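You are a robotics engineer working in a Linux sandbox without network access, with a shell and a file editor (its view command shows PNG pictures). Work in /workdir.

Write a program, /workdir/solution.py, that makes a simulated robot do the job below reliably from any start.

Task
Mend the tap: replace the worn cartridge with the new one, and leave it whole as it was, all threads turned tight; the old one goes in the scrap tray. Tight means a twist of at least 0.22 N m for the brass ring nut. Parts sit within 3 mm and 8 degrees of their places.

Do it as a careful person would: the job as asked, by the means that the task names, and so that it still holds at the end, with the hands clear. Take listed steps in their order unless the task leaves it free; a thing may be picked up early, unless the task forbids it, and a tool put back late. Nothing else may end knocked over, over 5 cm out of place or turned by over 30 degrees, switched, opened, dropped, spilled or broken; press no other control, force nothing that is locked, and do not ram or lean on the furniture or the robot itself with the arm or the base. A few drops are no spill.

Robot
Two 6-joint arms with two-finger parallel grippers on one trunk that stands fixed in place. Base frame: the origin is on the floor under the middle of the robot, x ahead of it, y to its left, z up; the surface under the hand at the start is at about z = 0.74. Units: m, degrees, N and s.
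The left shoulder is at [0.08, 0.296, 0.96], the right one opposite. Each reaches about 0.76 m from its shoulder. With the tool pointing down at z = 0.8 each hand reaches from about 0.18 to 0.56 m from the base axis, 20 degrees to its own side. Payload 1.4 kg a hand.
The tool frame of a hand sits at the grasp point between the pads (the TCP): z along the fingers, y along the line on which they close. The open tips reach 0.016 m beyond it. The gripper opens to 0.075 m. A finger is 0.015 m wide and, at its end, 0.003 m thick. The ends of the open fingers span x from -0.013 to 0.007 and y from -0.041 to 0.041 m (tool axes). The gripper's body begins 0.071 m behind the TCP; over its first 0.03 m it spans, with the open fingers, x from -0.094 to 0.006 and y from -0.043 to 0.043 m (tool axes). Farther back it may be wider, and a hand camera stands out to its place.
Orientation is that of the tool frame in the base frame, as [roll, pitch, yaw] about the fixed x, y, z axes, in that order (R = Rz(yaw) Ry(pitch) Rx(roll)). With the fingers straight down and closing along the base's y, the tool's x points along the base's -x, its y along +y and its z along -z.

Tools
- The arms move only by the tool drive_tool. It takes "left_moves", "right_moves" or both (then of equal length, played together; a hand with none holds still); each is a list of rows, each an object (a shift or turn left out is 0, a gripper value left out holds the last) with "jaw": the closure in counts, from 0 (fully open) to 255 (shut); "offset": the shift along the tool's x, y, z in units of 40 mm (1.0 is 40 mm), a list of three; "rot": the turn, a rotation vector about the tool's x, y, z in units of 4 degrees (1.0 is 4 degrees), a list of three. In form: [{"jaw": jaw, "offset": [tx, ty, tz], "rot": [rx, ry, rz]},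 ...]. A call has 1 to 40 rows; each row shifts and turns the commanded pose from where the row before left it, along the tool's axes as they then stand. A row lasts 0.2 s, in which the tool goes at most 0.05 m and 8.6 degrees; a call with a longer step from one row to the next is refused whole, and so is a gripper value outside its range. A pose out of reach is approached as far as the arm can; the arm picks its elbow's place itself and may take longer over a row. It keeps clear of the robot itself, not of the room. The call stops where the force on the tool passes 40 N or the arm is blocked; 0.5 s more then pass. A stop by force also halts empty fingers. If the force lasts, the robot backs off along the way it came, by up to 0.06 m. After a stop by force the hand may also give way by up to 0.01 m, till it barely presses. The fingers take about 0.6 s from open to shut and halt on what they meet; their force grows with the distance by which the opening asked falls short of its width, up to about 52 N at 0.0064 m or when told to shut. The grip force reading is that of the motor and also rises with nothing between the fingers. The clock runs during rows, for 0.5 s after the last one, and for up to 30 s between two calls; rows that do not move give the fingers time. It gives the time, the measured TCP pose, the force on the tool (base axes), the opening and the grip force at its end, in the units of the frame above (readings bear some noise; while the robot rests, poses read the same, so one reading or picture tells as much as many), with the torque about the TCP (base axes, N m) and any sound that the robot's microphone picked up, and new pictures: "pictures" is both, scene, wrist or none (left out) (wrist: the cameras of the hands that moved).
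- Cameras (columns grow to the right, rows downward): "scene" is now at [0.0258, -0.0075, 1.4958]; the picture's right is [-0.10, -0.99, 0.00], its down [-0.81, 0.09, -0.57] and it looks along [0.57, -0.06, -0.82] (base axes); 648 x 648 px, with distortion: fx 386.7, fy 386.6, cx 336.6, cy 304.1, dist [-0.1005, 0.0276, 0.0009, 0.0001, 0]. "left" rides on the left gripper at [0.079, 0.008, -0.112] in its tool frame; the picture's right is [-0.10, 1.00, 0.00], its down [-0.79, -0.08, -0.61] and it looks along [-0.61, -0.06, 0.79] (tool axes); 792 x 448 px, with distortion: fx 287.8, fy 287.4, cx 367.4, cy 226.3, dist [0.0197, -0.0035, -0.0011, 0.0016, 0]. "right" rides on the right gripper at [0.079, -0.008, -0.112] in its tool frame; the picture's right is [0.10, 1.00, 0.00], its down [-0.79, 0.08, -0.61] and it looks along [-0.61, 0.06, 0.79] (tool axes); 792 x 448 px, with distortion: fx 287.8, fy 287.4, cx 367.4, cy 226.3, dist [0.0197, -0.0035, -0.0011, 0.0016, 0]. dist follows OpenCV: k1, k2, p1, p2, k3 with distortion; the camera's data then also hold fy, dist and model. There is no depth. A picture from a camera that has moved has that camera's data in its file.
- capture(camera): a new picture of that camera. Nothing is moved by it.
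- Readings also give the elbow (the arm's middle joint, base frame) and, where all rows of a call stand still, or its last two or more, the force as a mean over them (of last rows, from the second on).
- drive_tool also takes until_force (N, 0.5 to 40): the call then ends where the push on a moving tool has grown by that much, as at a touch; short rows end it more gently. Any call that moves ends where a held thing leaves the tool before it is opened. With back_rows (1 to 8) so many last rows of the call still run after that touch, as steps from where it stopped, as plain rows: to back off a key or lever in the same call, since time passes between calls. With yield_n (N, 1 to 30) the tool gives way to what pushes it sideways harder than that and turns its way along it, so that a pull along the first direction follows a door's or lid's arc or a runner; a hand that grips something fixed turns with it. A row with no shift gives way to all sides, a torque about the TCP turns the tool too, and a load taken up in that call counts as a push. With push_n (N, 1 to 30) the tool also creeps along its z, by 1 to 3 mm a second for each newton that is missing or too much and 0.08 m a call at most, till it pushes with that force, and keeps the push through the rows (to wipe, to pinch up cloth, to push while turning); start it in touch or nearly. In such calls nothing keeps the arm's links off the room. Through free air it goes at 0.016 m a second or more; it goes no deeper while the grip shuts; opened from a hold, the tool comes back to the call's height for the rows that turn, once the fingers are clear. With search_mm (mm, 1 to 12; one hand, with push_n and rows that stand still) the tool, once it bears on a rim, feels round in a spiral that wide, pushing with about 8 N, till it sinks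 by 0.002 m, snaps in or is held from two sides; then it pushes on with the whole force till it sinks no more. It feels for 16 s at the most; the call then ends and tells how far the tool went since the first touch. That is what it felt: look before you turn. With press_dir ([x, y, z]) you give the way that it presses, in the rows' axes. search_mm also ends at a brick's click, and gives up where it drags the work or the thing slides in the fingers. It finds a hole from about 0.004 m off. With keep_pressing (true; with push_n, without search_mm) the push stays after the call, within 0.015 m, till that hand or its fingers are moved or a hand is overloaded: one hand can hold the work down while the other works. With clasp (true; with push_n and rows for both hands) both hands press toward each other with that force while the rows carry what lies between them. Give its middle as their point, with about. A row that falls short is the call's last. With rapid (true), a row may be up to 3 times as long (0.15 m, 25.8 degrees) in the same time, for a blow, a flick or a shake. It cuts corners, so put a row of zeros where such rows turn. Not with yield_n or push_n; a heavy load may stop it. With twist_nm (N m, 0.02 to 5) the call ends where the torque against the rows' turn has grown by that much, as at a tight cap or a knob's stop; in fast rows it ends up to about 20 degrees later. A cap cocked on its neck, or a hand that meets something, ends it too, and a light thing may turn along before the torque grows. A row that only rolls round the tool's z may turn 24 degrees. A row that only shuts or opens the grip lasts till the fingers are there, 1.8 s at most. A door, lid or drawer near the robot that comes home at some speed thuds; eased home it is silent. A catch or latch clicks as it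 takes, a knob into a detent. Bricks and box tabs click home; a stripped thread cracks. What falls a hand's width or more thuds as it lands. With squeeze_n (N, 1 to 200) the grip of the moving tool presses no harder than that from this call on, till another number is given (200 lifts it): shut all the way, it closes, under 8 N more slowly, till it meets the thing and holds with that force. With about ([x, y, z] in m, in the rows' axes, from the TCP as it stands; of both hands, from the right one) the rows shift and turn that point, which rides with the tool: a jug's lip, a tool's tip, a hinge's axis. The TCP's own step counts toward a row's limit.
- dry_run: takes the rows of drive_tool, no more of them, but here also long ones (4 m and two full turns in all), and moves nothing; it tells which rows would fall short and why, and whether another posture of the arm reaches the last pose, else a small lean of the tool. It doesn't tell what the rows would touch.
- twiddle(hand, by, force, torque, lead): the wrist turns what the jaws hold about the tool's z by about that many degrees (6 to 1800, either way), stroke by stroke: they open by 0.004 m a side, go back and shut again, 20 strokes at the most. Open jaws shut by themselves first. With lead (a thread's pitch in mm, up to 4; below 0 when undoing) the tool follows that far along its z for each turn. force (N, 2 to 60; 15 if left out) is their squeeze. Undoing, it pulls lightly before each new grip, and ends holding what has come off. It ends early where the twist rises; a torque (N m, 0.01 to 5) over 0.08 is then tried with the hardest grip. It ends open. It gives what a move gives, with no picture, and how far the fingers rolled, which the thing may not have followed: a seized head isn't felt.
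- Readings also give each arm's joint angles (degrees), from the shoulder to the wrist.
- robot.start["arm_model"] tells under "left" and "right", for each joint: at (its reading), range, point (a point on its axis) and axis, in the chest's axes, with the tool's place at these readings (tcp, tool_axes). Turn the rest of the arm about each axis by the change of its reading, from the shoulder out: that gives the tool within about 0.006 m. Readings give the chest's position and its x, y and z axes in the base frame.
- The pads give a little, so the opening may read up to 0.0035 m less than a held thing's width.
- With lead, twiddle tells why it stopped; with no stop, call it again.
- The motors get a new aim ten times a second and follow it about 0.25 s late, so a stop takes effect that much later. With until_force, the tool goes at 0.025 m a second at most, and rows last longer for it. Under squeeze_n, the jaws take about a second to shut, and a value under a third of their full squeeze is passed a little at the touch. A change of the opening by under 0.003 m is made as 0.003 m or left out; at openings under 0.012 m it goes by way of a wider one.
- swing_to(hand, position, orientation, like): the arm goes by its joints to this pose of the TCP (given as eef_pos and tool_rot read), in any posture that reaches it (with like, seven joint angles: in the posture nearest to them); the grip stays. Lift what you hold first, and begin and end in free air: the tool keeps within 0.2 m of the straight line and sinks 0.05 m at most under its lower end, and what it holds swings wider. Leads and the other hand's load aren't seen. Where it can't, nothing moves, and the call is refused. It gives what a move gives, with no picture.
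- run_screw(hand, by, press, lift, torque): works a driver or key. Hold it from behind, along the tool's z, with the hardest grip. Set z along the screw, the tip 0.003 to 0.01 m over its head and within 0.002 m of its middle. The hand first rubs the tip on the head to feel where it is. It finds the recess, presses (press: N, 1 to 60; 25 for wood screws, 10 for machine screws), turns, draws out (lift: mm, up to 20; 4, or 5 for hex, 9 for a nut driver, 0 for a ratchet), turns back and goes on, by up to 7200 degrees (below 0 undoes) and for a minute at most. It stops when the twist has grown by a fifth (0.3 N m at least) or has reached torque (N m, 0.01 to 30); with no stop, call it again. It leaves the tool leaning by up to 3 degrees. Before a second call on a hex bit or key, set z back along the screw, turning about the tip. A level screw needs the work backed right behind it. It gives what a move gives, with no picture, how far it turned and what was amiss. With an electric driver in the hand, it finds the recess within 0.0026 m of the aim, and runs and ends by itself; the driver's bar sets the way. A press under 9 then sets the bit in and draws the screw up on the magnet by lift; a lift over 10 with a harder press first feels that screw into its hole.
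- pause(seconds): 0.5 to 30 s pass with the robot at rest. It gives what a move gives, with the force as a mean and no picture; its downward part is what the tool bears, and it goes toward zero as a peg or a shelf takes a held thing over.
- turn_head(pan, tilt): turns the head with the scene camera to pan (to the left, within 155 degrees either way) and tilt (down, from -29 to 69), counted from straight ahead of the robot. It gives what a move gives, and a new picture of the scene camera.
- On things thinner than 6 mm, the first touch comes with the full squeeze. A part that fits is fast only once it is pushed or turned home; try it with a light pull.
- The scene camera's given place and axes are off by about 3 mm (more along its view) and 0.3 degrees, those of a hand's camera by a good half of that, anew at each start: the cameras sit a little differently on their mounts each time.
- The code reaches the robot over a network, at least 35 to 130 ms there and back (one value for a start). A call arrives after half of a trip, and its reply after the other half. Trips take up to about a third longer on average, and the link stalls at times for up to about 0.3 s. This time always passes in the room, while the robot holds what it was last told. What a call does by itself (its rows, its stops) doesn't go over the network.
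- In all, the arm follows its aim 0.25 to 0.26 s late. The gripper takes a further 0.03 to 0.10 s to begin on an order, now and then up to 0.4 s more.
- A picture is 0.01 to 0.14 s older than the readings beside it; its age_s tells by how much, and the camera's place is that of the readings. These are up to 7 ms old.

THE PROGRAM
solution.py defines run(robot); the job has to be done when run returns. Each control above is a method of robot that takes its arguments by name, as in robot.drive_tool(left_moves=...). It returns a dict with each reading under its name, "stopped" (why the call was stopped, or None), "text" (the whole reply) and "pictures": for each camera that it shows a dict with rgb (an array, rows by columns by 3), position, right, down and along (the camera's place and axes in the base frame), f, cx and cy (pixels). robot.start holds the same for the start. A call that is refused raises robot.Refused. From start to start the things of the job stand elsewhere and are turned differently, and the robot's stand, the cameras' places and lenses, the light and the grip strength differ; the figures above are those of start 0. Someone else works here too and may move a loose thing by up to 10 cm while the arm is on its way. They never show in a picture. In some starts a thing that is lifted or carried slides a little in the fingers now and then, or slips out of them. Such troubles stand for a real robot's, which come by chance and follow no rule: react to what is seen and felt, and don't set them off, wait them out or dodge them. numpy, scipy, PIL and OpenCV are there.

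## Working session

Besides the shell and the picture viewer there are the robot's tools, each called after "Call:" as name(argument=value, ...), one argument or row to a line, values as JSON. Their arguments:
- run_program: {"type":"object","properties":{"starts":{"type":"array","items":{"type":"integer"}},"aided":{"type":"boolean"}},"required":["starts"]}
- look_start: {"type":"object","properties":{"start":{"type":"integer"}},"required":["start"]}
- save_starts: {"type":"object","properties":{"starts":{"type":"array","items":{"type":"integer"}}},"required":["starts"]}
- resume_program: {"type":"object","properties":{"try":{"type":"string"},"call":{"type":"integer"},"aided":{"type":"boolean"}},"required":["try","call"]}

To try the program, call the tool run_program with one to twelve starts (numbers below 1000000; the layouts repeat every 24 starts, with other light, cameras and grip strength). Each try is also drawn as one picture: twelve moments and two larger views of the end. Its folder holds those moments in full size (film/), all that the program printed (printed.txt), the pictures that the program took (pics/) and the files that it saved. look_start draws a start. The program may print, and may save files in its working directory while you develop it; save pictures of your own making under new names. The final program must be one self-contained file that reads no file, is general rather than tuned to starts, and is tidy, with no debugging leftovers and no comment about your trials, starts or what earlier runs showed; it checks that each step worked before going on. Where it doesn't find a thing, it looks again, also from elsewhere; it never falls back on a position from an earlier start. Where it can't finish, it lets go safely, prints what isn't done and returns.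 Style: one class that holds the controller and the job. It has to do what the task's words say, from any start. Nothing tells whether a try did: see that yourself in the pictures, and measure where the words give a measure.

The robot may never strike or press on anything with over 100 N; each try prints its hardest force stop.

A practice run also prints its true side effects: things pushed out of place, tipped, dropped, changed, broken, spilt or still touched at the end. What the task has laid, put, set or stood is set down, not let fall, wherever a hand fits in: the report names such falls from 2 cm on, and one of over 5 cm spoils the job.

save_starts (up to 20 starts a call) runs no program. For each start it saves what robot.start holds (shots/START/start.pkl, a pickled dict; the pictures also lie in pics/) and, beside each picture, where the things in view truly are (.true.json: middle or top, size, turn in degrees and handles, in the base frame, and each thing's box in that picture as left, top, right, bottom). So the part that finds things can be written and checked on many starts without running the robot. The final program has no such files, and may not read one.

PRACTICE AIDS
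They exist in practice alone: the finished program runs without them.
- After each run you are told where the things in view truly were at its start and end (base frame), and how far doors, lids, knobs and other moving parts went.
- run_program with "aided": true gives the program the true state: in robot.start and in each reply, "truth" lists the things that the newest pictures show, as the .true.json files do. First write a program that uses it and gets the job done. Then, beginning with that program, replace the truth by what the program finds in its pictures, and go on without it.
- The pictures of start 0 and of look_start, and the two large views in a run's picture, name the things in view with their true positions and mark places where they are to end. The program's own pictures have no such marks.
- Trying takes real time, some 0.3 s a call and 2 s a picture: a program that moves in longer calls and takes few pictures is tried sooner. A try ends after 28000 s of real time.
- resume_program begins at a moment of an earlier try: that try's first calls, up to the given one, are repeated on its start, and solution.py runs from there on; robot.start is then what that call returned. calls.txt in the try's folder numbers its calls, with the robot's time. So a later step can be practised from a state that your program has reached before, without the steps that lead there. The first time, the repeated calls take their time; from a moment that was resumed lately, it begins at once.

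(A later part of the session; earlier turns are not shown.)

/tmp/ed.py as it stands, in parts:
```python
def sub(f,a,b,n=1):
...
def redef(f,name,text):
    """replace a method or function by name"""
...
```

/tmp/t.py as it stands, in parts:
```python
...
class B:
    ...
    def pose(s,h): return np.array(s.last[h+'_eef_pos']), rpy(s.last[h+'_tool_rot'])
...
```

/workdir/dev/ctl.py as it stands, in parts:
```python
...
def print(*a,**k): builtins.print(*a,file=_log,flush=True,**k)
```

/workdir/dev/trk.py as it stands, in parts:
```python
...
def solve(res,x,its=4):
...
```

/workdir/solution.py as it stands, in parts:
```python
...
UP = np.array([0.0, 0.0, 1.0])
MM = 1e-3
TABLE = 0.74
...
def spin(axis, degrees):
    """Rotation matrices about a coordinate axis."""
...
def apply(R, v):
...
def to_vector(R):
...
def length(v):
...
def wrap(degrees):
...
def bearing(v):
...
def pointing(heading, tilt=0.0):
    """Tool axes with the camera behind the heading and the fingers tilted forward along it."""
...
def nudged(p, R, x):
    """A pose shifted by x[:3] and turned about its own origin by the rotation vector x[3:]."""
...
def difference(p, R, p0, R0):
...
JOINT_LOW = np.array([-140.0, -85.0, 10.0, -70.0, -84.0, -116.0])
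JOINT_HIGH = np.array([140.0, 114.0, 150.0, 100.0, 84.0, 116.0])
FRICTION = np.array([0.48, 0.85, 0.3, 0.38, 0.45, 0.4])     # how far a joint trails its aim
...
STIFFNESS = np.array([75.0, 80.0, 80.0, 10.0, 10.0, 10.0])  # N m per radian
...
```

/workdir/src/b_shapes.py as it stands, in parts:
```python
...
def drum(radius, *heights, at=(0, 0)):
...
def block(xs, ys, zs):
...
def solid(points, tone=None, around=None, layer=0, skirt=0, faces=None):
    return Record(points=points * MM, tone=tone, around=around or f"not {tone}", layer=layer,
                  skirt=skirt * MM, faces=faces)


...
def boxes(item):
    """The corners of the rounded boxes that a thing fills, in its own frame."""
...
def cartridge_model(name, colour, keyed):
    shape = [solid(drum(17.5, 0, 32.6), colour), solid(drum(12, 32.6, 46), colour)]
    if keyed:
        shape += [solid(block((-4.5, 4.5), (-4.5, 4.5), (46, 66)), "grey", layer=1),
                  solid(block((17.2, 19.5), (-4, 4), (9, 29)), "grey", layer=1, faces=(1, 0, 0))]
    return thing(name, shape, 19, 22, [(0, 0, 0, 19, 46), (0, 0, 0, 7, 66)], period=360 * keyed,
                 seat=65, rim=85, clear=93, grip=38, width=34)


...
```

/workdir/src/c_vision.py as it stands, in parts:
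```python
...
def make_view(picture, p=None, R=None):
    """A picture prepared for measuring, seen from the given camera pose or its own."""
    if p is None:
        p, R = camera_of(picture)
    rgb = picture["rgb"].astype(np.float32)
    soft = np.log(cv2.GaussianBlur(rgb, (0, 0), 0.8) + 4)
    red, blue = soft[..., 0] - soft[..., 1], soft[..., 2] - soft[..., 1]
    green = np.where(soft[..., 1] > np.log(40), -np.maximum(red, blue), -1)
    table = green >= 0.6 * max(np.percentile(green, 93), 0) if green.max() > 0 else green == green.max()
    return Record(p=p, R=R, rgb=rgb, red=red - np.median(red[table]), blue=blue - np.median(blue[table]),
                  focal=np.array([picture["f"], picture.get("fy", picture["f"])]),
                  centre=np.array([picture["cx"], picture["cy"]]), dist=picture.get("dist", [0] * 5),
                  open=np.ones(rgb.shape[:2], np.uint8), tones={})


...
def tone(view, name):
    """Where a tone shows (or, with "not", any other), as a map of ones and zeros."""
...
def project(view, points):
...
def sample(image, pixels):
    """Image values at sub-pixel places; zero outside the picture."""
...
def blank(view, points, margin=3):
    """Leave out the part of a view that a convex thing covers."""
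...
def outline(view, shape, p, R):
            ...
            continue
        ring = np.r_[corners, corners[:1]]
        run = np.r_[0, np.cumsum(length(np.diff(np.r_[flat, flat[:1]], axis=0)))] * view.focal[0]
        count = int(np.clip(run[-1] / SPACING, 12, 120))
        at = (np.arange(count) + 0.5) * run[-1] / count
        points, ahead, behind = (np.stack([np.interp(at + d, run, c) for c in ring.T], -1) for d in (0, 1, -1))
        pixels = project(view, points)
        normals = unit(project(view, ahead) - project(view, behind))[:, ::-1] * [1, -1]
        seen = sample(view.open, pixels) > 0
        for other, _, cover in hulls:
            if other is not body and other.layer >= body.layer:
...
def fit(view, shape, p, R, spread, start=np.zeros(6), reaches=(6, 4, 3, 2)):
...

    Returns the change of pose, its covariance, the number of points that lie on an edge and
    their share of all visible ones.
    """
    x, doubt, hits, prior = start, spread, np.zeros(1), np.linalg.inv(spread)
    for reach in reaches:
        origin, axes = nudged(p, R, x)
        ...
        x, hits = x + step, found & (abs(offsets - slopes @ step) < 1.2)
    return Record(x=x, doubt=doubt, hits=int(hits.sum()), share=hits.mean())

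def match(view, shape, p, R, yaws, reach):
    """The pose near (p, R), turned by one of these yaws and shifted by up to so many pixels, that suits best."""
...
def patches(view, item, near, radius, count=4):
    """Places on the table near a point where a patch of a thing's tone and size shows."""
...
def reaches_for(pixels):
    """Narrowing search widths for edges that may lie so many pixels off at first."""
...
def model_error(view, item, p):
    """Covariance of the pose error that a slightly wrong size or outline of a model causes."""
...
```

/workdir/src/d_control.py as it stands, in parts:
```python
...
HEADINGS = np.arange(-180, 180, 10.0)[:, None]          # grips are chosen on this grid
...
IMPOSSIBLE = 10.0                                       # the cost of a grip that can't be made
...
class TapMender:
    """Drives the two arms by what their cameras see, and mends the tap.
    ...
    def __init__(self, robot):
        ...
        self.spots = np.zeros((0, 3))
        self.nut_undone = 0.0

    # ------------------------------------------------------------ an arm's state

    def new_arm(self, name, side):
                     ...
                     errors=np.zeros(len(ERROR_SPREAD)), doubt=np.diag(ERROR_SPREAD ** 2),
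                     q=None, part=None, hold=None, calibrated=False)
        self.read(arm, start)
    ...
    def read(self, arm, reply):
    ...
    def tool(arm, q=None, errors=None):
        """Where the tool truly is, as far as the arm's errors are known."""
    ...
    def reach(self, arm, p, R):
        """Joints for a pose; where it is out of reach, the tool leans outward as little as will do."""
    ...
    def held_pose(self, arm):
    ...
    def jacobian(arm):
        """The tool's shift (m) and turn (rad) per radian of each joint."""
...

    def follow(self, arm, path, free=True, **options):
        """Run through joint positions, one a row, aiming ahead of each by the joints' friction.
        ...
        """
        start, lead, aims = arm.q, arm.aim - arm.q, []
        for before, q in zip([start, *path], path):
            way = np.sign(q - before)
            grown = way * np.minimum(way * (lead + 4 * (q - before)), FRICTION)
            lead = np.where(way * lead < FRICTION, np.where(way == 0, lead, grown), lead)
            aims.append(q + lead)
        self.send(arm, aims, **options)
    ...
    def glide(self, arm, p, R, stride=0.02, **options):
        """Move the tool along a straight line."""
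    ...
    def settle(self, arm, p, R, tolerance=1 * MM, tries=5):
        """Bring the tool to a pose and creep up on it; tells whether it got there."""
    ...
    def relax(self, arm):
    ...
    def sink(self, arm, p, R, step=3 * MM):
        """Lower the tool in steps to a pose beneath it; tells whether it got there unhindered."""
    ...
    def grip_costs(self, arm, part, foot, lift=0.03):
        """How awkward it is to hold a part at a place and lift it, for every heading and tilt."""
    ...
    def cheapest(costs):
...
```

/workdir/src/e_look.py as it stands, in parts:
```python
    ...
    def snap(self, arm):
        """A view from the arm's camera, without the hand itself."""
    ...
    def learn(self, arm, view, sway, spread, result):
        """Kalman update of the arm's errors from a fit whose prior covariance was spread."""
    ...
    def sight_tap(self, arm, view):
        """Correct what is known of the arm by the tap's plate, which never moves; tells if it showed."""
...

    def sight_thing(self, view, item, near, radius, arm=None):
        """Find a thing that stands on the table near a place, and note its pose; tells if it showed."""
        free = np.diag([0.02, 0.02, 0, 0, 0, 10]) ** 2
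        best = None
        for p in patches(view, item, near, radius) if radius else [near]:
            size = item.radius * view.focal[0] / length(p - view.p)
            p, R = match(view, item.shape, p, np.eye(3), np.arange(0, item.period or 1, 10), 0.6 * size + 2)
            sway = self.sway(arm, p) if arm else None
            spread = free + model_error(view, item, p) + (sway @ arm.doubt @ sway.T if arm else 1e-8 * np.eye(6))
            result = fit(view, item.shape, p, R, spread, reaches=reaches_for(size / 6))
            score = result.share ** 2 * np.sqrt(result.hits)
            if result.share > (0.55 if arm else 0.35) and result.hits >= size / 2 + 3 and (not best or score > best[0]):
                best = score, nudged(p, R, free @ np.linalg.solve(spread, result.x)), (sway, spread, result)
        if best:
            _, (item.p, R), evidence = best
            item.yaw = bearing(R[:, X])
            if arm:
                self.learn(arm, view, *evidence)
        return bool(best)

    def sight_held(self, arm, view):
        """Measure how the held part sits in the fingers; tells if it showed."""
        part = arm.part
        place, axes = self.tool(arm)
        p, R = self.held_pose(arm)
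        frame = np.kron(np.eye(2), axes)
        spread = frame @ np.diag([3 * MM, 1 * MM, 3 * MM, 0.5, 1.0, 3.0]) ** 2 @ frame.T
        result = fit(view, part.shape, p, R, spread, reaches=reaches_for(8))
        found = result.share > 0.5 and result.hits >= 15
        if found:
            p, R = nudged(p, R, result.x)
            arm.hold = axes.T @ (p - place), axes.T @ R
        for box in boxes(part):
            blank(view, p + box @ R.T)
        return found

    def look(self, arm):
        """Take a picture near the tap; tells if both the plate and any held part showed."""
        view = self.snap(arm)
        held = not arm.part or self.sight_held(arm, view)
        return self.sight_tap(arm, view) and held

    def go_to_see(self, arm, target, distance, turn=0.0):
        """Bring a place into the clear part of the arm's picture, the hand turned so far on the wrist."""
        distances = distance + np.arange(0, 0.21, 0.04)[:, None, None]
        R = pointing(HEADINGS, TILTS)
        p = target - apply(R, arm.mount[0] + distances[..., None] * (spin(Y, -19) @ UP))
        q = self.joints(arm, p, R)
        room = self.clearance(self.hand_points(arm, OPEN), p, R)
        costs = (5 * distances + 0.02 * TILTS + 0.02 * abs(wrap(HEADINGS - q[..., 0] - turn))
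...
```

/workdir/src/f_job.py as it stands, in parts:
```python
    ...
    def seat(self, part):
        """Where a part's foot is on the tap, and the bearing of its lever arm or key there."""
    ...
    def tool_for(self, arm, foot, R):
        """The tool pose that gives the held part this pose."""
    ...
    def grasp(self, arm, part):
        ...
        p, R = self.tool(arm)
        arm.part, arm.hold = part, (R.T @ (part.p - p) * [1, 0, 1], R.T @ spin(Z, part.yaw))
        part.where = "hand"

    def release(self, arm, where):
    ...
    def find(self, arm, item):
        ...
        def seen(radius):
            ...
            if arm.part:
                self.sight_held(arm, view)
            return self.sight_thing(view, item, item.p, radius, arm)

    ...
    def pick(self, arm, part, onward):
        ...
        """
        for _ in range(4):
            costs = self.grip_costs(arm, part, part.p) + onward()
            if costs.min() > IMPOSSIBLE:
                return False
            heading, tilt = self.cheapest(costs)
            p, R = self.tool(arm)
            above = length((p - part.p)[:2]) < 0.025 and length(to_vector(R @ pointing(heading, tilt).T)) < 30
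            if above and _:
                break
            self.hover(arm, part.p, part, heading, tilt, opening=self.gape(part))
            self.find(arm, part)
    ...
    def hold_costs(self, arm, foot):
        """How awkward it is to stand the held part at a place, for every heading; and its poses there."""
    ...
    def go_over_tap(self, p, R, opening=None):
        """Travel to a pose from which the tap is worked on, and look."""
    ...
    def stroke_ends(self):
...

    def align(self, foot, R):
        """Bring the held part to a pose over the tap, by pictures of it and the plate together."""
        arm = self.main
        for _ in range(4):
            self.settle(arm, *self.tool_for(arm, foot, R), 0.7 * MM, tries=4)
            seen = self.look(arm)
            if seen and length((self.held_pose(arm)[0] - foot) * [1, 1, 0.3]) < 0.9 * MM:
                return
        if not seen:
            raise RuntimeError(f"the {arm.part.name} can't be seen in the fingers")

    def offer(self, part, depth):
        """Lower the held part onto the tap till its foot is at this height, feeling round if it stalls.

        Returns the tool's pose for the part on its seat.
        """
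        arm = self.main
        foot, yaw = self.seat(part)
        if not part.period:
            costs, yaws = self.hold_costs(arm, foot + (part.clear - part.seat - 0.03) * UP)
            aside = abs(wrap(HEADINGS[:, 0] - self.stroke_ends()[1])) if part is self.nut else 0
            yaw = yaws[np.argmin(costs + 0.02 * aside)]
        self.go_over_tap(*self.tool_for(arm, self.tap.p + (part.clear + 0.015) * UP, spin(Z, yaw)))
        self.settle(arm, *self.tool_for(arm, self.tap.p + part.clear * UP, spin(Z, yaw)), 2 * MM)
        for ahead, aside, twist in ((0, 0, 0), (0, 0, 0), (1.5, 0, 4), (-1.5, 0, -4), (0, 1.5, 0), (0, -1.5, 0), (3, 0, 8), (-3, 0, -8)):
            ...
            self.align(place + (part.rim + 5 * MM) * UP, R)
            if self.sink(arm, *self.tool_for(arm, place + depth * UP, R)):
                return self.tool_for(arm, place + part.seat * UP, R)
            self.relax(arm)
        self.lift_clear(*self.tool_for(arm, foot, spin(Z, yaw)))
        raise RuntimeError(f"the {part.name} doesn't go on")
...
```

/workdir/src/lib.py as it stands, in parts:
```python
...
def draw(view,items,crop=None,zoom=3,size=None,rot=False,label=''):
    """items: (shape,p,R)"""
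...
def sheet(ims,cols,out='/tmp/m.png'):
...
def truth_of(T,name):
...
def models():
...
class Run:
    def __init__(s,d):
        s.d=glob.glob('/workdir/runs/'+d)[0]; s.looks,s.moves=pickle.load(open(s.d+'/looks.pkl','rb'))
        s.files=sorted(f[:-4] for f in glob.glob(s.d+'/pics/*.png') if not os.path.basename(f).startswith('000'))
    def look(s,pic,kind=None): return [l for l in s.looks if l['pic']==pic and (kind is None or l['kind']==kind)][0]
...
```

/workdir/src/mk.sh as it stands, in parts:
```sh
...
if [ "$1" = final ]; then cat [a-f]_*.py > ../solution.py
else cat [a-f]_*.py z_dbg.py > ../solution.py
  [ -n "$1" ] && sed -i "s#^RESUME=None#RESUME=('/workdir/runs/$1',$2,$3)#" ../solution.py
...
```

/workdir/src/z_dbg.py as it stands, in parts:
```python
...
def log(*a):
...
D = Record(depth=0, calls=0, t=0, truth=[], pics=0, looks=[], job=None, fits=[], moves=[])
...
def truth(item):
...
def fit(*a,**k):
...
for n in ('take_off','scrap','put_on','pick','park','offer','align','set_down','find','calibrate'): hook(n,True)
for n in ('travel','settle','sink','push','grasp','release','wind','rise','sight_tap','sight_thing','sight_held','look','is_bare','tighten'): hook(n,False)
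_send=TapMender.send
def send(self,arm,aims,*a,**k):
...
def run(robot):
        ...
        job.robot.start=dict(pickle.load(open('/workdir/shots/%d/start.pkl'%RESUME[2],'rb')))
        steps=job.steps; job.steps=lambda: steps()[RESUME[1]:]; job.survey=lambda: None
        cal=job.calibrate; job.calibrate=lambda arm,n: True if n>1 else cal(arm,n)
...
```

```bash
cd /workdir/src; python3 - <<'EOF'
exec(open('/tmp/ed.py').read())
# key
sub('b_shapes.py','''solid(block((17.2, 19.5), (-4, 4), (9, 29)), "grey", layer=1, faces=(1, 0, 0))]''','''solid(block((17.2, 19.5), (-4, 4), (9, 29)), f"not {colour}", colour, layer=1, faces=(1, 0, 0))]''')
sub('c_vision.py','''        seen = sample(view.open, pixels) > 0
''','''        seen = (sample(view.open, pixels) > 0) & (points[:, Z] > view.floor)
''')
sub('c_vision.py','open=np.ones(rgb.shape[:2], np.uint8), tones={})','open=np.ones(rgb.shape[:2], np.uint8), floor=0.0, tones={})')
sub('c_vision.py','''    Returns the change of pose, its covariance, the number of points that lie on an edge and
    their share of all visible ones.
    """
    x, doubt, hits, prior = start, spread, np.zeros(1), np.linalg.inv(spread)
''','''    Returns the change of pose, its covariance, the number of points that lie on an edge, their
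    share of all visible ones, and whether the shape's key showed.
    """
    x, doubt, hits, prior = start, spread, np.zeros(1), np.linalg.inv(spread)
    key = []
''')
sub('c_vision.py','''    return Record(x=x, doubt=doubt, hits=int(hits.sum()), share=hits.mean())''','''        key = hits[np.concatenate([[piece.body.faces is not None] * len(piece.points) for piece in pieces])]
    return Record(x=x, doubt=doubt, hits=int(hits.sum()), share=hits.mean(), keyed=sum(key) > max(5, 0.45 * len(key)))''')
sub('b_shapes.py','skirt=skirt * MM, faces=faces)','skirt=skirt * MM, faces=faces)')
redef('e_look.py','sight_thing','''
    def sight_thing(self, view, item, near, radius, arm=None):
        """Find a thing that stands on the table, and note its pose; tells if it showed.

        It is looked for within a radius of a place or, with no radius, about its noted pose.
        """
        free = np.diag([0.02, 0.02, 0, 0, 0, 10]) ** 2
        yaws = np.arange(0, item.period or 1, 10) if radius else [item.yaw]
        best = None
        for p in patches(view, item, near, radius) if radius else [near]:
            size = item.radius * view.focal[0] / length(p - view.p)
            p, R = match(view, item.shape, p, np.eye(3), yaws, 0.6 * size + 2)
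            sway = self.sway(arm, p) if arm else None
            spread = free + model_error(view, item, p) + (sway @ arm.doubt @ sway.T if arm else 1e-8 * np.eye(6))
            result = fit(view, item.shape, p, R, spread, reaches=reaches_for(size / 6))
            score = result.share ** 2 * np.sqrt(result.hits)
            if result.share > (0.55 if arm else 0.35) and result.hits >= size / 2 + 3 and (not best or score > best[0]):
                best = score, nudged(p, R, free @ np.linalg.solve(spread, result.x)), sway, spread, result
        if not best:
            return False
        _, (item.p, R), sway, spread, result = best
        if item is self.new and not result.keyed:
            self.guess_key(view)
        else:
            item.yaw = bearing(R[:, X])
        if arm:
            self.learn(arm, view, sway, spread, result)
        return True

    def guess_key(self, view):
        """Where the new cartridge's key doesn't show, it must point away from the views that missed it."""
        self.key_missed = self.key_missed[-2:] + [bearing(view.p - self.new.p)]
        if abs(wrap(self.new.yaw - self.key_missed[-1])) < 65:
            self.new.yaw = HEADINGS[np.argmax(abs(wrap(HEADINGS - self.key_missed)).min(1)), 0]
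''')
redef('e_look.py','sight_held','''
    def sight_held(self, arm, view):
        """Measure how the held part sits in the fingers, starting from how it was taken; tells if it showed."""
        part = arm.part
        place, axes = self.tool(arm)
        p, R = place + axes @ arm.taken[0], axes @ arm.taken[1]
        frame = np.kron(np.eye(2), axes)
        spread = frame @ np.diag([3 * MM, 1 * MM, 3 * MM, 0.3, 0.7, 3.0]) ** 2 @ frame.T
        result = fit(view, part.shape, p, R, spread, difference(*self.held_pose(arm), p, R), reaches_for(8))
        found = result.share > 0.5 and result.hits >= 15
        if found:
            p, R = nudged(p, R, result.x)
            arm.hold = axes.T @ (p - place), axes.T @ R
        p, R = self.held_pose(arm)
        for box in boxes(part):
            blank(view, p + box @ R.T)
        return found and (result.keyed or part is not self.new)

    def height_over_seat(self, part):
        """How far a part on the tap stands above its seat; infinite if it doesn't show there."""
        view = self.snap(self.main)
        self.sight_tap(self.main, view)
        if part is self.new:
            view.floor = TABLE + part.rim
        p, yaw = self.seat(part)
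        spread = np.diag([0.3 * MM, 0.3 * MM, 5 * MM, 0.2, 0.2, 4]) ** 2
        result = fit(view, part.shape, p, spin(Z, yaw), spread, reaches=reaches_for(8))
        return result.x[Z] if result.share > 0.35 and (result.keyed or part is not self.new) else np.inf
''')
sub('d_control.py','q=None, part=None, hold=None,','q=None, part=None, hold=None, taken=None,')
sub('d_control.py','        self.nut_undone = 0.0\n','        self.nut_undone = 0.0\n        self.key_missed = []\n')
sub('f_job.py','''        arm.part, arm.hold = part, (R.T @ (part.p - p) * [1, 0, 1], R.T @ spin(Z, part.yaw))
        part.where = "hand"
''','''        arm.hold = arm.taken = R.T @ (part.p - p) * [1, 0, 1], R.T @ spin(Z, part.yaw)
        arm.part, part.where = part, "hand"
        self.key_missed = []
''')
sub('f_job.py','''        for _ in range(4):
            costs = self.grip_costs(arm, part, part.p) + onward()
            if costs.min() > IMPOSSIBLE:
                return False
            heading, tilt = self.cheapest(costs)
            p, R = self.tool(arm)
            above = length((p - part.p)[:2]) < 0.025 and length(to_vector(R @ pointing(heading, tilt).T)) < 30
            if above and _:
                break
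''','''        for looks in range(5):
            costs = self.grip_costs(arm, part, part.p) + onward()
            heading, tilt = self.cheapest(costs)
            p, R = self.tool(arm)
            above = length((p - part.p)[:2]) < 0.025 and length(to_vector(R @ pointing(heading, tilt).T)) < 30
            if costs.min() > IMPOSSIBLE or looks == 4:
                return False
            if above and looks:
                break
''')
# load + worm
sub('d_control.py','def follow(self, arm, path, free=True, **options):','def follow(self, arm, path, free=True, load=0.0, **options):')
sub('d_control.py','''        start, lead, aims = arm.q, arm.aim - arm.q, []
''','''        start, lead, aims = arm.q, arm.aim - arm.q, []
        spring = self.spring(arm, load)
        if load:
            lead = np.clip(lead - spring, -FRICTION, FRICTION)
''')
sub('d_control.py','aims.append(q + lead)','aims.append(q + lead + spring)')
redef('d_control.py','push','''
    def spring(self, arm, newtons):
        """By how much the joints' aim has to lead for the tool to bear down (or pull up) with a force.

        A pull is aimed straight up, so that the hand doesn't jump sideways as the part comes free.
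        """
        J = self.jacobian(arm)[:3]
        force = np.linalg.solve(J / STIFFNESS @ J.T, UP) if newtons < 0 else UP
        return -np.degrees(J.T @ force / STIFFNESS) * newtons / force[Z]

    def push(self, arm, newtons):
        aim = np.clip(arm.motor + self.spring(arm, newtons), JOINT_LOW - 1, JOINT_HIGH + 1)
        self.send(arm, np.linspace(arm.aim, aim, 3)[1:], rest=1)
''')
redef('f_job.py','align','''
    def align(self, foot, R):
        """Bring the held part to a pose over the tap, by pictures of it and the plate together."""
        arm = self.main
        for _ in range(4):
            self.settle(arm, *self.tool_for(arm, foot, R), 0.7 * MM, tries=4)
            seen = self.look(arm)
            error = difference(*self.held_pose(arm), foot, R)
            if seen and length(error[:3] * [1, 1, 0.3]) < 0.9 * MM:
                break
        if not seen:
            raise RuntimeError(f"the {arm.part.name} can't be seen in the fingers")
        if length(error[:2]) > 4 * MM or length(error[3:5]) > 4:
            raise RuntimeError(f"this grip doesn't bring the {arm.part.name} over the tap")

    def wiggle(self, place, R):
        """Bear lightly on the held part, twist it to and fro, and lead it round a place in a spiral."""
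        arm = self.main
        foot = np.r_[place[:2], self.held_pose(arm)[0][Z]]
        u = np.linspace(0, 1, 25)[1:]
        feet = foot + apply(spin(Z, 900 * u), np.outer(np.sin(np.pi * u), [2.5 * MM, 0, 0]))
        turns = spin(Z, (6 if arm.part.period else 10) * np.sin(6 * np.pi * u)) @ R
        self.follow(arm, [self.reach(arm, *self.tool_for(arm, *pose)) for pose in zip(feet, turns)], free=False, load=4)
''')
sub('f_job.py','''            if self.sink(arm, *self.tool_for(arm, place + depth * UP, R)):
                return self.tool_for(arm, place + part.seat * UP, R)
            self.relax(arm)
''','''            for wiggles in range(3):
                if wiggles:
                    self.wiggle(place, R)
                if self.sink(arm, *self.tool_for(arm, place + depth * UP, R)):
                    return self.tool_for(arm, place + part.seat * UP, R)
            self.relax(arm)
''')
sub('z_dbg.py',"'is_bare','tighten')","'is_bare','tighten','wiggle','height_over_seat')")
sub('z_dbg.py',"        steps=job.steps;","""        fresh=TapMender(job.robot)
        for k,v in fresh.__dict__.items(): job.__dict__.setdefault(k,v)
        for a,b in zip([job.tap,job.tray,*job.parts],[fresh.tap,fresh.tray,*fresh.parts]): a.__dict__.update({k:v for k,v in b.__dict__.items() if k not in ('p','yaw','where')})
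        if os.path.exists('/workdir/src/exp.py') and EXP: pass
        steps=job.steps;""")
sub('z_dbg.py',"        if os.path.exists('/workdir/src/exp.py') and EXP: pass\n","")
EOF
cat > /tmp/exp1.py <<'EOF'

def offer_test(self, part, depth):
    arm=self.main
    foot,yaw=self.seat(part)
    if not part.period:
        costs,yaws=self.hold_costs(arm, foot + (part.clear - part.seat - 0.03) * UP)
        aside = abs(wrap(HEADINGS[:, 0] - self.stroke_ends()[1])) if part is self.nut else 0
        yaw = yaws[np.argmin(costs + 0.02 * aside)]
    self.go_over_tap(*self.tool_for(arm, self.tap.p + (part.clear + 0.015) * UP, spin(Z, yaw)))
    R=spin(Z,yaw)
    for ahead,aside in [(0,0),(1.5,0),(-1.5,0),(0,1.5),(0,-1.5),(0,0),(3,0),(-3,0),(0,3),(0,-3),(0,0)]:
        place = self.tap.p + spin(Z, self.heading(arm)) @ [ahead * MM, aside * MM, 0]
        self.align(place + (part.rim + 5 * MM) * UP, R)
        e=(truth(part)[0]+D.off-self.tap.p)@spin(Z,self.heading(arm))*1e3
        res=[]
        for w in range(3):
            if w: self.wiggle(place,R); res.append(f'w{(self.held_pose(arm)[0][2]-TABLE)*1e3:.0f}')
            ok=self.sink(arm,*self.tool_for(arm,place+(depth-(6*MM if part is self.nut else 0))*UP,R)); res.append(f's{(self.held_pose(arm)[0][2]-TABLE)*1e3:.0f}')
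            if ok: break
        log('RES',part.name,ahead,aside,'true',e[:2],ok,*res)
        self.relax(arm)
        self.glide(arm,*self.tool_for(arm,self.tap.p+(part.rim+8*MM)*UP,R),stride=0.012)
    return _offer(self,part,depth)
_offer=TapMender.offer
TapMender.offer=offer_test
EOF
./mk.sh 025_start6/state_260.pkl 6 6; cat /tmp/exp1.py >> ../solution.py; ls ../runs/025_start6/*.pkl
```

```text
../runs/025_start6/looks.pkl
../runs/025_start6/state_125.pkl
../runs/025_start6/state_141.pkl
../runs/025_start6/state_174.pkl
../runs/025_start6/state_260.pkl
../runs/025_start6/state_32.pkl
../runs/025_start6/state_62.pkl
../runs/025_start6/state_9.pkl
```

Call:
resume_program(
  try="025_start6",
  call=260,
  aided=true,
)

```text
start 6: the program ran to its end; ended at 1143 s after 795 calls; force stops 0; side effects: mt lever is still touched; picture: runs/026_start6/film.png
truly, at the start (base frame, m): new cartridge middle [0.337, 0.238, 0.773], turned -105.0 degrees; chrome dome middle [0.49, 0.3, 0.832], turned -90.0 degrees; tap lever middle [0.49, 0.268, 0.871], turned -90.0 degrees; scrap tray top [0.438, -0.14, 0.744], turned -68.0 degrees; 60 mm tile wedge middle [0.305, -0.31, 0.746], turned -99.0 degrees; scrap tray middle [0.438, -0.14, 0.755], turned -68.0 degrees
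truly, at the end (base frame, m): new cartridge middle [0.489, 0.3, 0.838], turned -90.0 degrees; brass ring nut middle [0.49, 0.3, 0.83], turned -45.0 degrees; chrome dome middle [0.49, 0.3, 0.832], turned -68.0 degrees; tap lever middle [0.485, 0.264, 0.892], turned -90.0 degrees; worn cartridge middle [0.441, -0.139, 0.777], turned 169.0 degrees; scrap tray top [0.438, -0.14, 0.744], turned -68.0 degrees; leaflet middle [0.809, 0.011, 0.873], turned -97.0 degrees; 60 mm tile wedge middle [0.305, -0.31, 0.746], turned -99.0 degrees
FAILED ~^^^^^^^^^^^^^^^^^^^^^^^^^^^^^^^^^^^^^
  File "solution.py", line 1409, in g
    try: r=f(self,*a,**k)
           ~^^^^^^^^^^^^^
  File "solution.py", line 1212, in align
    raise RuntimeError(f"the {arm.part.name} can't be seen in the fingers")
RuntimeError: the lever can't be seen in the fingers
```

```bash
cd /workdir/src; ./lg 026_start6 | grep -E "RES|tighten|heard|!!"; ./lg 026_start6 "put_on(lever" | grep -E "sight_held|sink|wiggle|RES" | tail -28
```

```text
  RES ring nut 0 0 true [-0. 1.] True s83 w84 s83 w84 s83
  RES ring nut 1.5 0 true [2. -0.] True s83 w80 s80
  RES ring nut -1.5 0 true [-1. 0.] True s83 w80 s80
  RES ring nut 0 1.5 true [0. 2.] True s91 w81 s81
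  RES ring nut 0 -1.5 true [-0. -1.] True s80
  RES ring nut 0 0 true [1. 1.] True s81
  RES ring nut 3 0 true [3. 1.] True s98 w91 s88 w80 s80
  RES ring nut -3 0 true [-2. 1.] True s90 w81 s81
  RES ring nut 0 3 true [1. 4.] True s97 w89 s88 w80 s80
  RES ring nut 0 -3 true [1. -2.] True s97 w85 s83
  RES ring nut 0 0 true [0. 1.] True s83
  !! 578 ['stopped in row 36 (left hand): the torque grew by the amount asked; the commanded pose is now the measured one']
  tighten() True #583 t718.0 l p[2.4 0.2 95.6] h-44 tl5.2,-0.1 w46.6 F[-0.5 -1.7 0.5] Tz0.50
  RES dome 0 0 true [1. 0.] True s102 w91 s84
  RES dome 1.5 0 true [3. 0.2] True s102 w90 s84
  RES dome -1.5 0 true [0. 0.] True s102 w91 s82
  RES dome 0 1.5 true [1.9 1.1] True s102 w90 s84
  RES dome 0 -1.5 true [1.1 -1.9] True s83
  RES dome 0 0 true [1. 0.1] True s102 w93 s84
  RES dome 3 0 true [5. 0.3] True s102 w91 s81
  RES dome -3 0 true [-2. -0.1] False s103 w103 s103 w103 s103
  RES dome 0 3 true [0.8 2.1] True s102 w93 s84
  RES dome 0 -3 true [1.2 -2.9] True s102 w90 s84
  RES dome 0 0 true [0. 0.] True s97 w85 s82
  !! 848 ['heard: snap']
  RES lever 0 0 true [2.5 -1.6] True s123
  RES lever 1.5 0 true [2.5 -2.] True s122
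  RES lever -1.5 0 true [-0.5 -2.] True s122
  RES lever 0 1.5 true [1.5 1.] True s117
  RES lever 0 -1.5 true [1.5 -2.] True s129 w129 s122
  RES lever 0 0 true [1.5 -1.] True s120
  RES lever 3 0 true [5.5 -1.1] False s129 w129 s129 w129 s128
  RES lever -3 0 true [-1.5 -1.] True s123
  RES lever 0 3 true [1.5 1.4] True s119
    sight_held(left) pic 92 True [(42, 0.6)] hold [3.8 0.5 23.2] x [0.5 -0.3 -1.1 0.2 0. -0.7] ERR [1.1 2.1 2.4] yaw 0.2 tilt 0.2/2
  sink(left) False #961 t1062.9 l p[-2. -1.2 152.3] h-89 tl5.1,0.1 w41.0 F[4.1 0.4 5.9] Tz-0.06
  wiggle() #962 t1068.3 l p[-2. -3.7 152.2] h-89 tl5.9,-0.3 w41.0 F[-7.8 0.4 0.9] Tz-0.03
  sink(left) True #964 t1069.8 l p[-0.2 -0.2 145.2] h-89 tl5.0,0.7 w41.0 F[-2.7 -1. -0.1] Tz-0.01
  RES lever 0 -1.5 true [1.5 -2.] True s129 w129 s122
    sight_held(left) pic 93 True [(43, 0.61)] hold [4.3 0.6 22.4] x [0.6 0.2 -0.3 0.5 -0. -0.8] ERR [1.1 2.2 3.9] yaw -0.1 tilt 0.3/2
  sink(left) True #976 t1078.8 l p[0. -0.9 143.] h-89 tl5.4,0.2 w41.0 F[-5.2 0.5 -0.5] Tz0.01
  RES lever 0 0 true [1.5 -1.] True s120
    sight_held(left) pic 94 True [(40, 0.57)] hold [3.7 0.5 23.2] x [0.5 -0.4 -1.1 0.2 0. -0.7] ERR [0.4 2.4 2.4] yaw 0.3 tilt 0.4/2
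  sink(left) False #988 t1087.7 l p[-0.5 -5.2 152.] h-90 tl5.4,0.1 w41.0 F[5.2 -1.9 6.5] Tz-0.03
  wiggle() #989 t1093.0 l p[-0.5 -4.9 152.1] h-89 tl5.2,-0.0 w41.0 F[-0.6 1.1 3.5] Tz-0.08
  sink(left) False #991 t1094.6 l p[-0.3 -4.8 152.1] h-89 tl5.3,-0.0 w41.0 F[-2. -0.4 5.9] Tz0.03
  wiggle() #992 t1099.9 l p[-0.5 -4.8 152.3] h-89 tl5.3,-0.0 w41.0 F[-1.7 1.5 2.4] Tz-0.05
  sink(left) False #995 t1102.2 l p[-0.1 -4.6 151.8] h-89 tl5.3,0.1 w41.0 F[5.5 -0.4 9.1] Tz0.09
  RES lever 3 0 true [5.5 -1.1] False s129 w129 s129 w129 s128
    sight_held(left) pic 95 True [(40, 0.57)] hold [3.9 0.6 22.5] x [0.6 -0.1 -0.5 0.2 -0. -0.6] ERR [0.8 2.7 4.4] yaw 0.1 tilt 0.5/3
    sight_held(left) pic 96 True [(42, 0.6)] hold [4.1 0.7 22.] x [0.7 0.1 0.1 0.1 -0.1 -0.7] ERR [0.4 1.6 4.2] yaw -0.1 tilt 0.3/3
  sink(left) True #1012 t1114.0 l p[-0. 0.4 145.1] h-90 tl5.3,0.1 w41.0 F[-1.4 -1.8 0.8] Tz0.04
  RES lever -3 0 true [-1.5 -1.] True s123
    sight_held(left) pic 97 True [(38, 0.55)] hold [2.9 0.3 25.5] x [0.4 -1.4 -3.3 1.2 -0.1 -1.1] ERR [1.3 0.2 2.] yaw -0.3 tilt 1.1/3
    sight_held(left) pic 98 True [(41, 0.59)] hold [3. 0.7 24.7] x [0.7 -1.3 -2.5 0.9 -0.1 -1.3] ERR [0.9 0.3 0.4] yaw -0.9 tilt 0.4/2
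    sight_held(left) pic 99 True [(38, 0.54)] hold [3.6 0.4 23.4] x [0.4 -0.5 -1.3 0.5 -0. -0.7] ERR [1.6 1.5 2.] yaw -0.4 tilt 0.4/2
  sink(left) True #1033 t1128.5 l p[1.4 0.5 142.8] h-89 tl5.7,-0.4 w41.0 F[1.2 0.8 0.7] Tz0.00
  RES lever 0 3 true [1.5 1.4] True s119
    sight_held(left) pic 100 True [(41, 0.59)] hold [4.3 0.6 21.8] x [0.6 0.3 0.3 0.1 0. -0.7] ERR [0.9 2.3 3.7] yaw 0.1 tilt 0.4/2
    sight_held(left) pic 101 False [(33, 0.47)] hold [4.3 0.6 21.8] x [0.6 0.7 1.3 -0.2 0. -0.6] ERR [1.1 2.1 5.1] yaw 0.2 tilt 0.1/3
    sight_held(left) pic 102 True [(36, 0.51)] hold [3.5 0.6 23.5] x [0.6 -0.7 -1.4 0.4 0. -0.6] ERR [0.9 0.8 3.] yaw -0.2 tilt 0.2/3
    sight_held(left) pic 103 False [(34, 0.49)] hold [3.5 0.6 23.5] x [0.5 -0.3 -0.7 0.1 -0. -0.7] ERR [0.8 1.7 2.7] yaw 0.0 tilt 0.2/2
```

```bash
cd /workdir/src; cat > /tmp/t9.py <<'EOF'
exec(open('/workdir/src/lib.py').read())
import sys
ims=[]; M=models(); J=TapMender.__new__(TapMender)
for spec in sys.argv[1:]:
    d,k=spec.split(':'); k=int(k); r=Run(d)
    l=r.look(k); v=r.view(l); arm=l['arm']; it=M[(l['item'] or arm.part).name]
    if l['item']: p,R=l['item'].p,spin(Z,l['item'].yaw)
    else: p,R=J.held_pose(arm)
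    res=fit(v,it.shape,p,R,np.diag([.003,.003,.003,.5,.5,3])**2,reaches=reaches_for(8)); p,R=nudged(p,R,res.x)
    off=0.025 if it.name=='lever' else 0
    c=project(v,p+it.waist*UP+off*R[:,0]); h=int(max(60,(3.4 if off else 1.6)*it.radius*v.focal[0]/length(p+it.waist*UP-v.p)))
    ims.append(draw(v,[(it.shape,p,R)],crop=(c,h),size=480,label=f'{spec} {res.hits} {res.share:.2f}'))
sheet(ims,3)
EOF
python3 /tmp/t9.py 026_start6:101 025_start4:9 025_start13:11 025_start9:9 026_start6:82 026_start6:60; ./lg 026_start6 "put_on(lever" 12 | grep sight
```

```text
      sight_thing(lever,0.13,left) pic 75 True [(62, 0.89), (25, 0.49), (13, 0.15)] [-124.1 173. 0.] 31 ERR [-0.9 1.2 0.] yaw 0.5 tilt 0.0/0
    sight_thing(lever,0,left) pic 76 True [(58, 0.76)] [-124.4 173. 0.] 31 ERR [-1.2 1.3 0.] yaw 0.9 tilt 0.0/0
    sight_thing(lever,0,left) pic 77 True [(54, 0.7)] [-125. 173.5 0.] 30 ERR [-1.8 1.8 0.] yaw 0.2 tilt 0.0/0Traceback (most recent call last):
  File "/tmp/t9.py", line 6, in <module>
    l=r.look(k); v=r.view(l); arm=l['arm']; it=M[(l['item'] or arm.part).name]
                                                 ^^^^^^^^^^^^^^^^^^^^^^^^^^^^
AttributeError: 'NoneType' object has no attribute 'name'
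```

View /tmp/m.png

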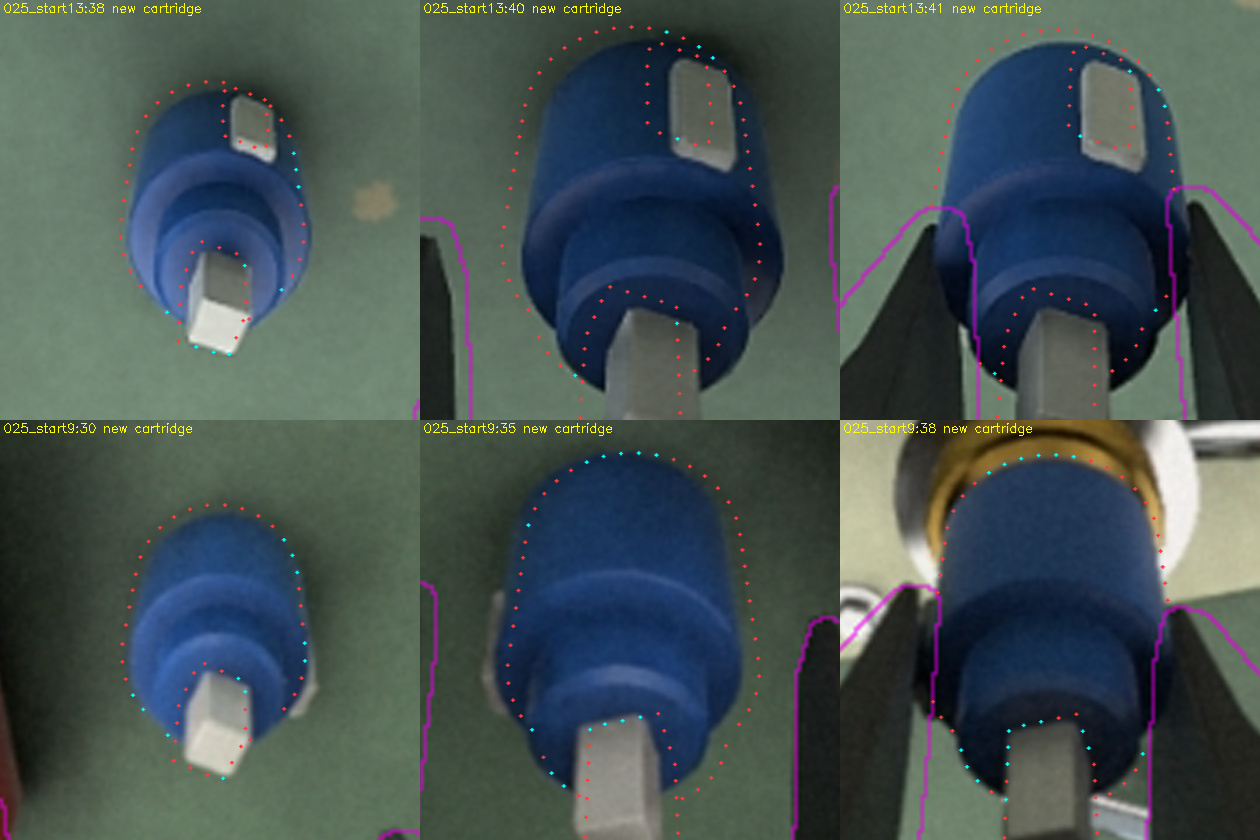

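```bash
cd /workdir/src; for r in 025_start4 025_start13 025_start9 026_start6; do echo $r $(./lg $r "take_off(lever\|put_on(lever" | grep sight_held | head -2 | awk '{print $3}'); done; python3 /tmp/t9.py 026_start6:101 026_start6:77 025_start9:$(./lg 025_start9 | grep sight_held | head -1 | awk '{print $3}') 025_start13:$(./lg 025_start13 | grep sight_held | head -1 | awk '{print $3}') 026_start6:$(./lg 026_start6 "offer(dome\|put_on(dome"| grep sight_held | sed -n 4p | awk '{print $3}') 025_start13:$(./lg 025_start13 "offer(dome"| grep sight_held | sed -n 3p | awk '{print $3}')
```

```text
025_start4 8 9
025_start13 7 8
025_start9 7 8
026_start6 78 79
```

View /tmp/m.png

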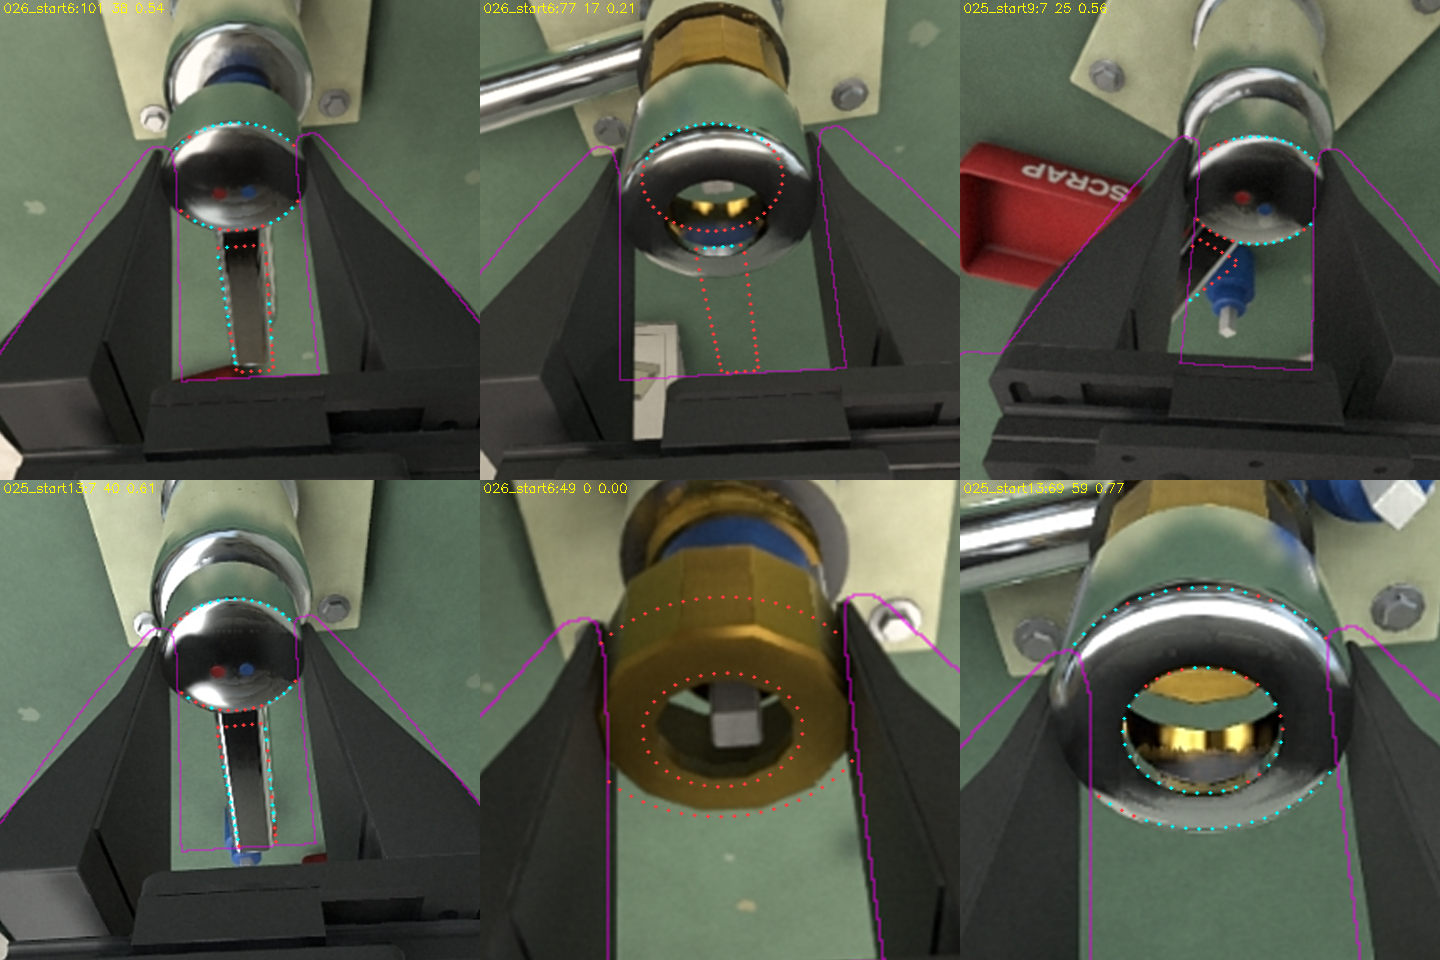

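```bash
cd /workdir/src; python3 - <<'EOF'
exec(open('/tmp/ed.py').read())
sub('lib.py',"s.files=sorted(f[:-4] for f in glob.glob(s.d+'/pics/*.png') if not os.path.basename(f).startswith('000'))","s.files=sorted((f[:-4] for f in glob.glob(s.d+'/pics/*.png') if not os.path.basename(f).startswith('000')),key=lambda f:int(os.path.basename(f).split('_')[0]))")
EOF
cat > /tmp/t10.py <<'EOF'
exec(open('/workdir/src/lib.py').read())
import sys
from scipy.optimize import minimize
J=TapMender.__new__(TapMender)
data=[]
for d in ('022_start4','025_start4','025_start6','025_start13','025_start9','026_start6'):
    r=Run(d); n=0
    for l in r.looks:
        if l['arm'] is None: continue
        it=l['item'] if l['kind']=='sight_thing' else l['arm'].part if l['kind']=='sight_held' else None
        if it is None or it.name!='lever': continue
        n+=1
        if d=='026_start6' and n>8: continue
        v=r.view(l); t=truth_of(l['truth'],'lever')
        p,R=(it.p,spin(Z,it.yaw)) if l['item'] else J.held_pose(l['arm'])
        v.red=v.blue=None if False else v.red
        v=r.view(l); tone(v,'grey'); tone(v,'not grey'); v.red=v.blue=None
        data.append((d,l['pic'],v,p,R,t,l['off'],bool(l['item'])))
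print(len(data))
def shape(a): 
    r,zc,z0,x1,z1,w0,w1=a
    return [solid(drum(r,zc),'grey'),solid(np.r_[block((6,),(-w0,w0),(z0,)),block((x1,),(-w1,w1),(z1,))],'grey')]
def ev(a,show=False):
    S=shape(a); tot=[]
    for d,k,v,p,R,t,off,tab in data:
        sp=np.diag([.003,.003,.001 if tab else .002,.3,.5,3])**2
        res=fit(v,S,p,R,sp,reaches=(5,3,2)); tot.append(res.share)
        if show:
            q,Q=nudged(p,R,res.x); print(d,k,tab,res.hits,round(res.share,2),(q-off-t[0])@spin(Z,t[1])*1e3,round(wrap(bearing(Q[:,0])-t[1]),1),t[2])
    return np.mean(tot)
a=np.array([19.7,20,26,86,31,7,7.]); best=ev(a); print(best)
for step in (1,0.5):
  for it in range(2):
    for i,s in enumerate([0.4,1.5,2,2,1.5,0.6,0.6]):
        for sg in (1,-1):
            while True:
                b=a.copy(); b[i]+=sg*s*step; e=ev(b)
                if e>best+0.001: a,best=b,e
                else: break
    print(a,best,flush=True)
ev(a,True)
EOF
timeout 550 python3 /tmp/t10.py
```

```text
42
0.7543820836647193
[20.5 20.  26.  86.  31.   7.   7. ] 0.7785367881278353
[20.5 20.  26.  86.  31.   7.   7. ] 0.7785367881278353
[20.5 20.  26.  86.  31.   7.   7. ] 0.7785367881278353
[20.5 20.  26.  86.  31.   7.   7. ] 0.7785367881278353
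022_start4 9 False 47 0.81 [-0.97  1.5  -0.89] -0.1 0
022_start4 10 False 41 0.71 [-0.25  1.14 -0.11] 0.3 1
022_start4 11 False 45 0.76 [ 1.52  0.6  -2.01] 0.2 1
025_start4 8 False 47 0.8 [-0.91  0.79 -0.53] -0.2 0
025_start4 9 False 44 0.72 [-0.56  0.66 -0.82] -0.3 1
025_start4 10 False 52 0.85 [ 0.7   2.44 -1.47] -0.2 0
025_start4 71 True 64 0.96 [-0.34  1.48 -1.1 ] 0.2 0
025_start4 72 True 71 0.99 [-1.11  1.4  -1.81] -0.2 0
025_start4 73 True 65 0.89 [-1.23  2.27 -2.09] -0.2 0
025_start4 74 False 52 0.9 [-0.63  1.56 -0.57] -0.6 0
025_start4 75 False 41 0.71 [-1.43  1.84  1.91] -0.4 1
025_start4 76 False 47 0.82 [-0.84  2.51  1.65] 0.1 2
025_start4 77 False 43 0.77 [-1.03  1.24  2.71] -0.4 2
025_start4 78 False 48 0.86 [0.31 1.47 2.38] -0.3 3
025_start4 79 False 44 0.77 [-0.25  1.08  2.2 ] 0.0 3
025_start4 80 False 40 0.71 [ 0.69  1.67 -2.62] 0.5 1
025_start6 7 False 41 0.69 [-1.42  0.61  0.45] -0.0 0
025_start6 8 False 42 0.72 [-1.26 -0.56 -1.14] -0.5 1
025_start6 9 False 39 0.65 [ 2.7   3.29 -2.  ] -0.7 1
025_start13 7 False 47 0.8 [ 0.68  0.39 -2.79] 0.1 0
025_start13 8 False 41 0.71 [ 0.42  0.44 -1.62] -0.2 0
025_start13 9 False 48 0.81 [ 2.58  1.03 -0.99] -1.0 1
025_start13 79 True 63 0.94 [ 0.14  2.56 -2.4 ] -1.1 0
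025_start13 80 True 69 0.96 [-0.45  2.67 -2.51] -1.0 0
025_start13 81 True 62 0.89 [ 0.16  2.67 -1.63] -1.0 0
025_start13 82 False 46 0.85 [-0.71  2.58  0.54] -1.5 1
025_start13 83 False 39 0.72 [ 0.07  1.25 -0.76] -0.3 1
025_start13 84 False 32 0.56 [ 0.02  0.97 -0.39] 0.5 2
025_start13 85 False 47 0.87 [ 1.01  1.04 -1.3 ] -0.3 2
025_start13 86 False 42 0.74 [-0.24  2.29  0.93] -0.5 2
025_start13 87 False 38 0.68 [ 0.92  0.97 -3.16] 0.8 0
025_start9 7 False 25 0.69 [ 0.55  0.18 -0.9 ] -3.3 0
025_start9 8 False 21 0.64 [ 0.23 -1.56 -0.25] -6.6 1
025_start9 9 False 20 0.57 [ 0.11  1.01 -0.47] -5.5 1
026_start6 75 True 53 0.83 [ 1.24  1.55 -1.93] 0.9 0
026_start6 76 True 64 0.9 [ 0.69  2.05 -2.17] 0.7 0
026_start6 77 True 60 0.85 [ 1.34  2.22 -1.56] -0.3 0
026_start6 78 False 41 0.66 [ 3.91  2.78 -0.2 ] 0.3 3
026_start6 79 False 49 0.79 [ 0.4  -0.12 -0.45] -0.2 1
026_start6 80 False 47 0.76 [ 0.01  1.61 -1.16] -1.1 2
026_start6 81 False 45 0.74 [ 1.1   0.77 -0.63] -0.2 2
026_start6 82 False 41 0.66 [ 0.81  0.3  -0.15] 0.0 2
```

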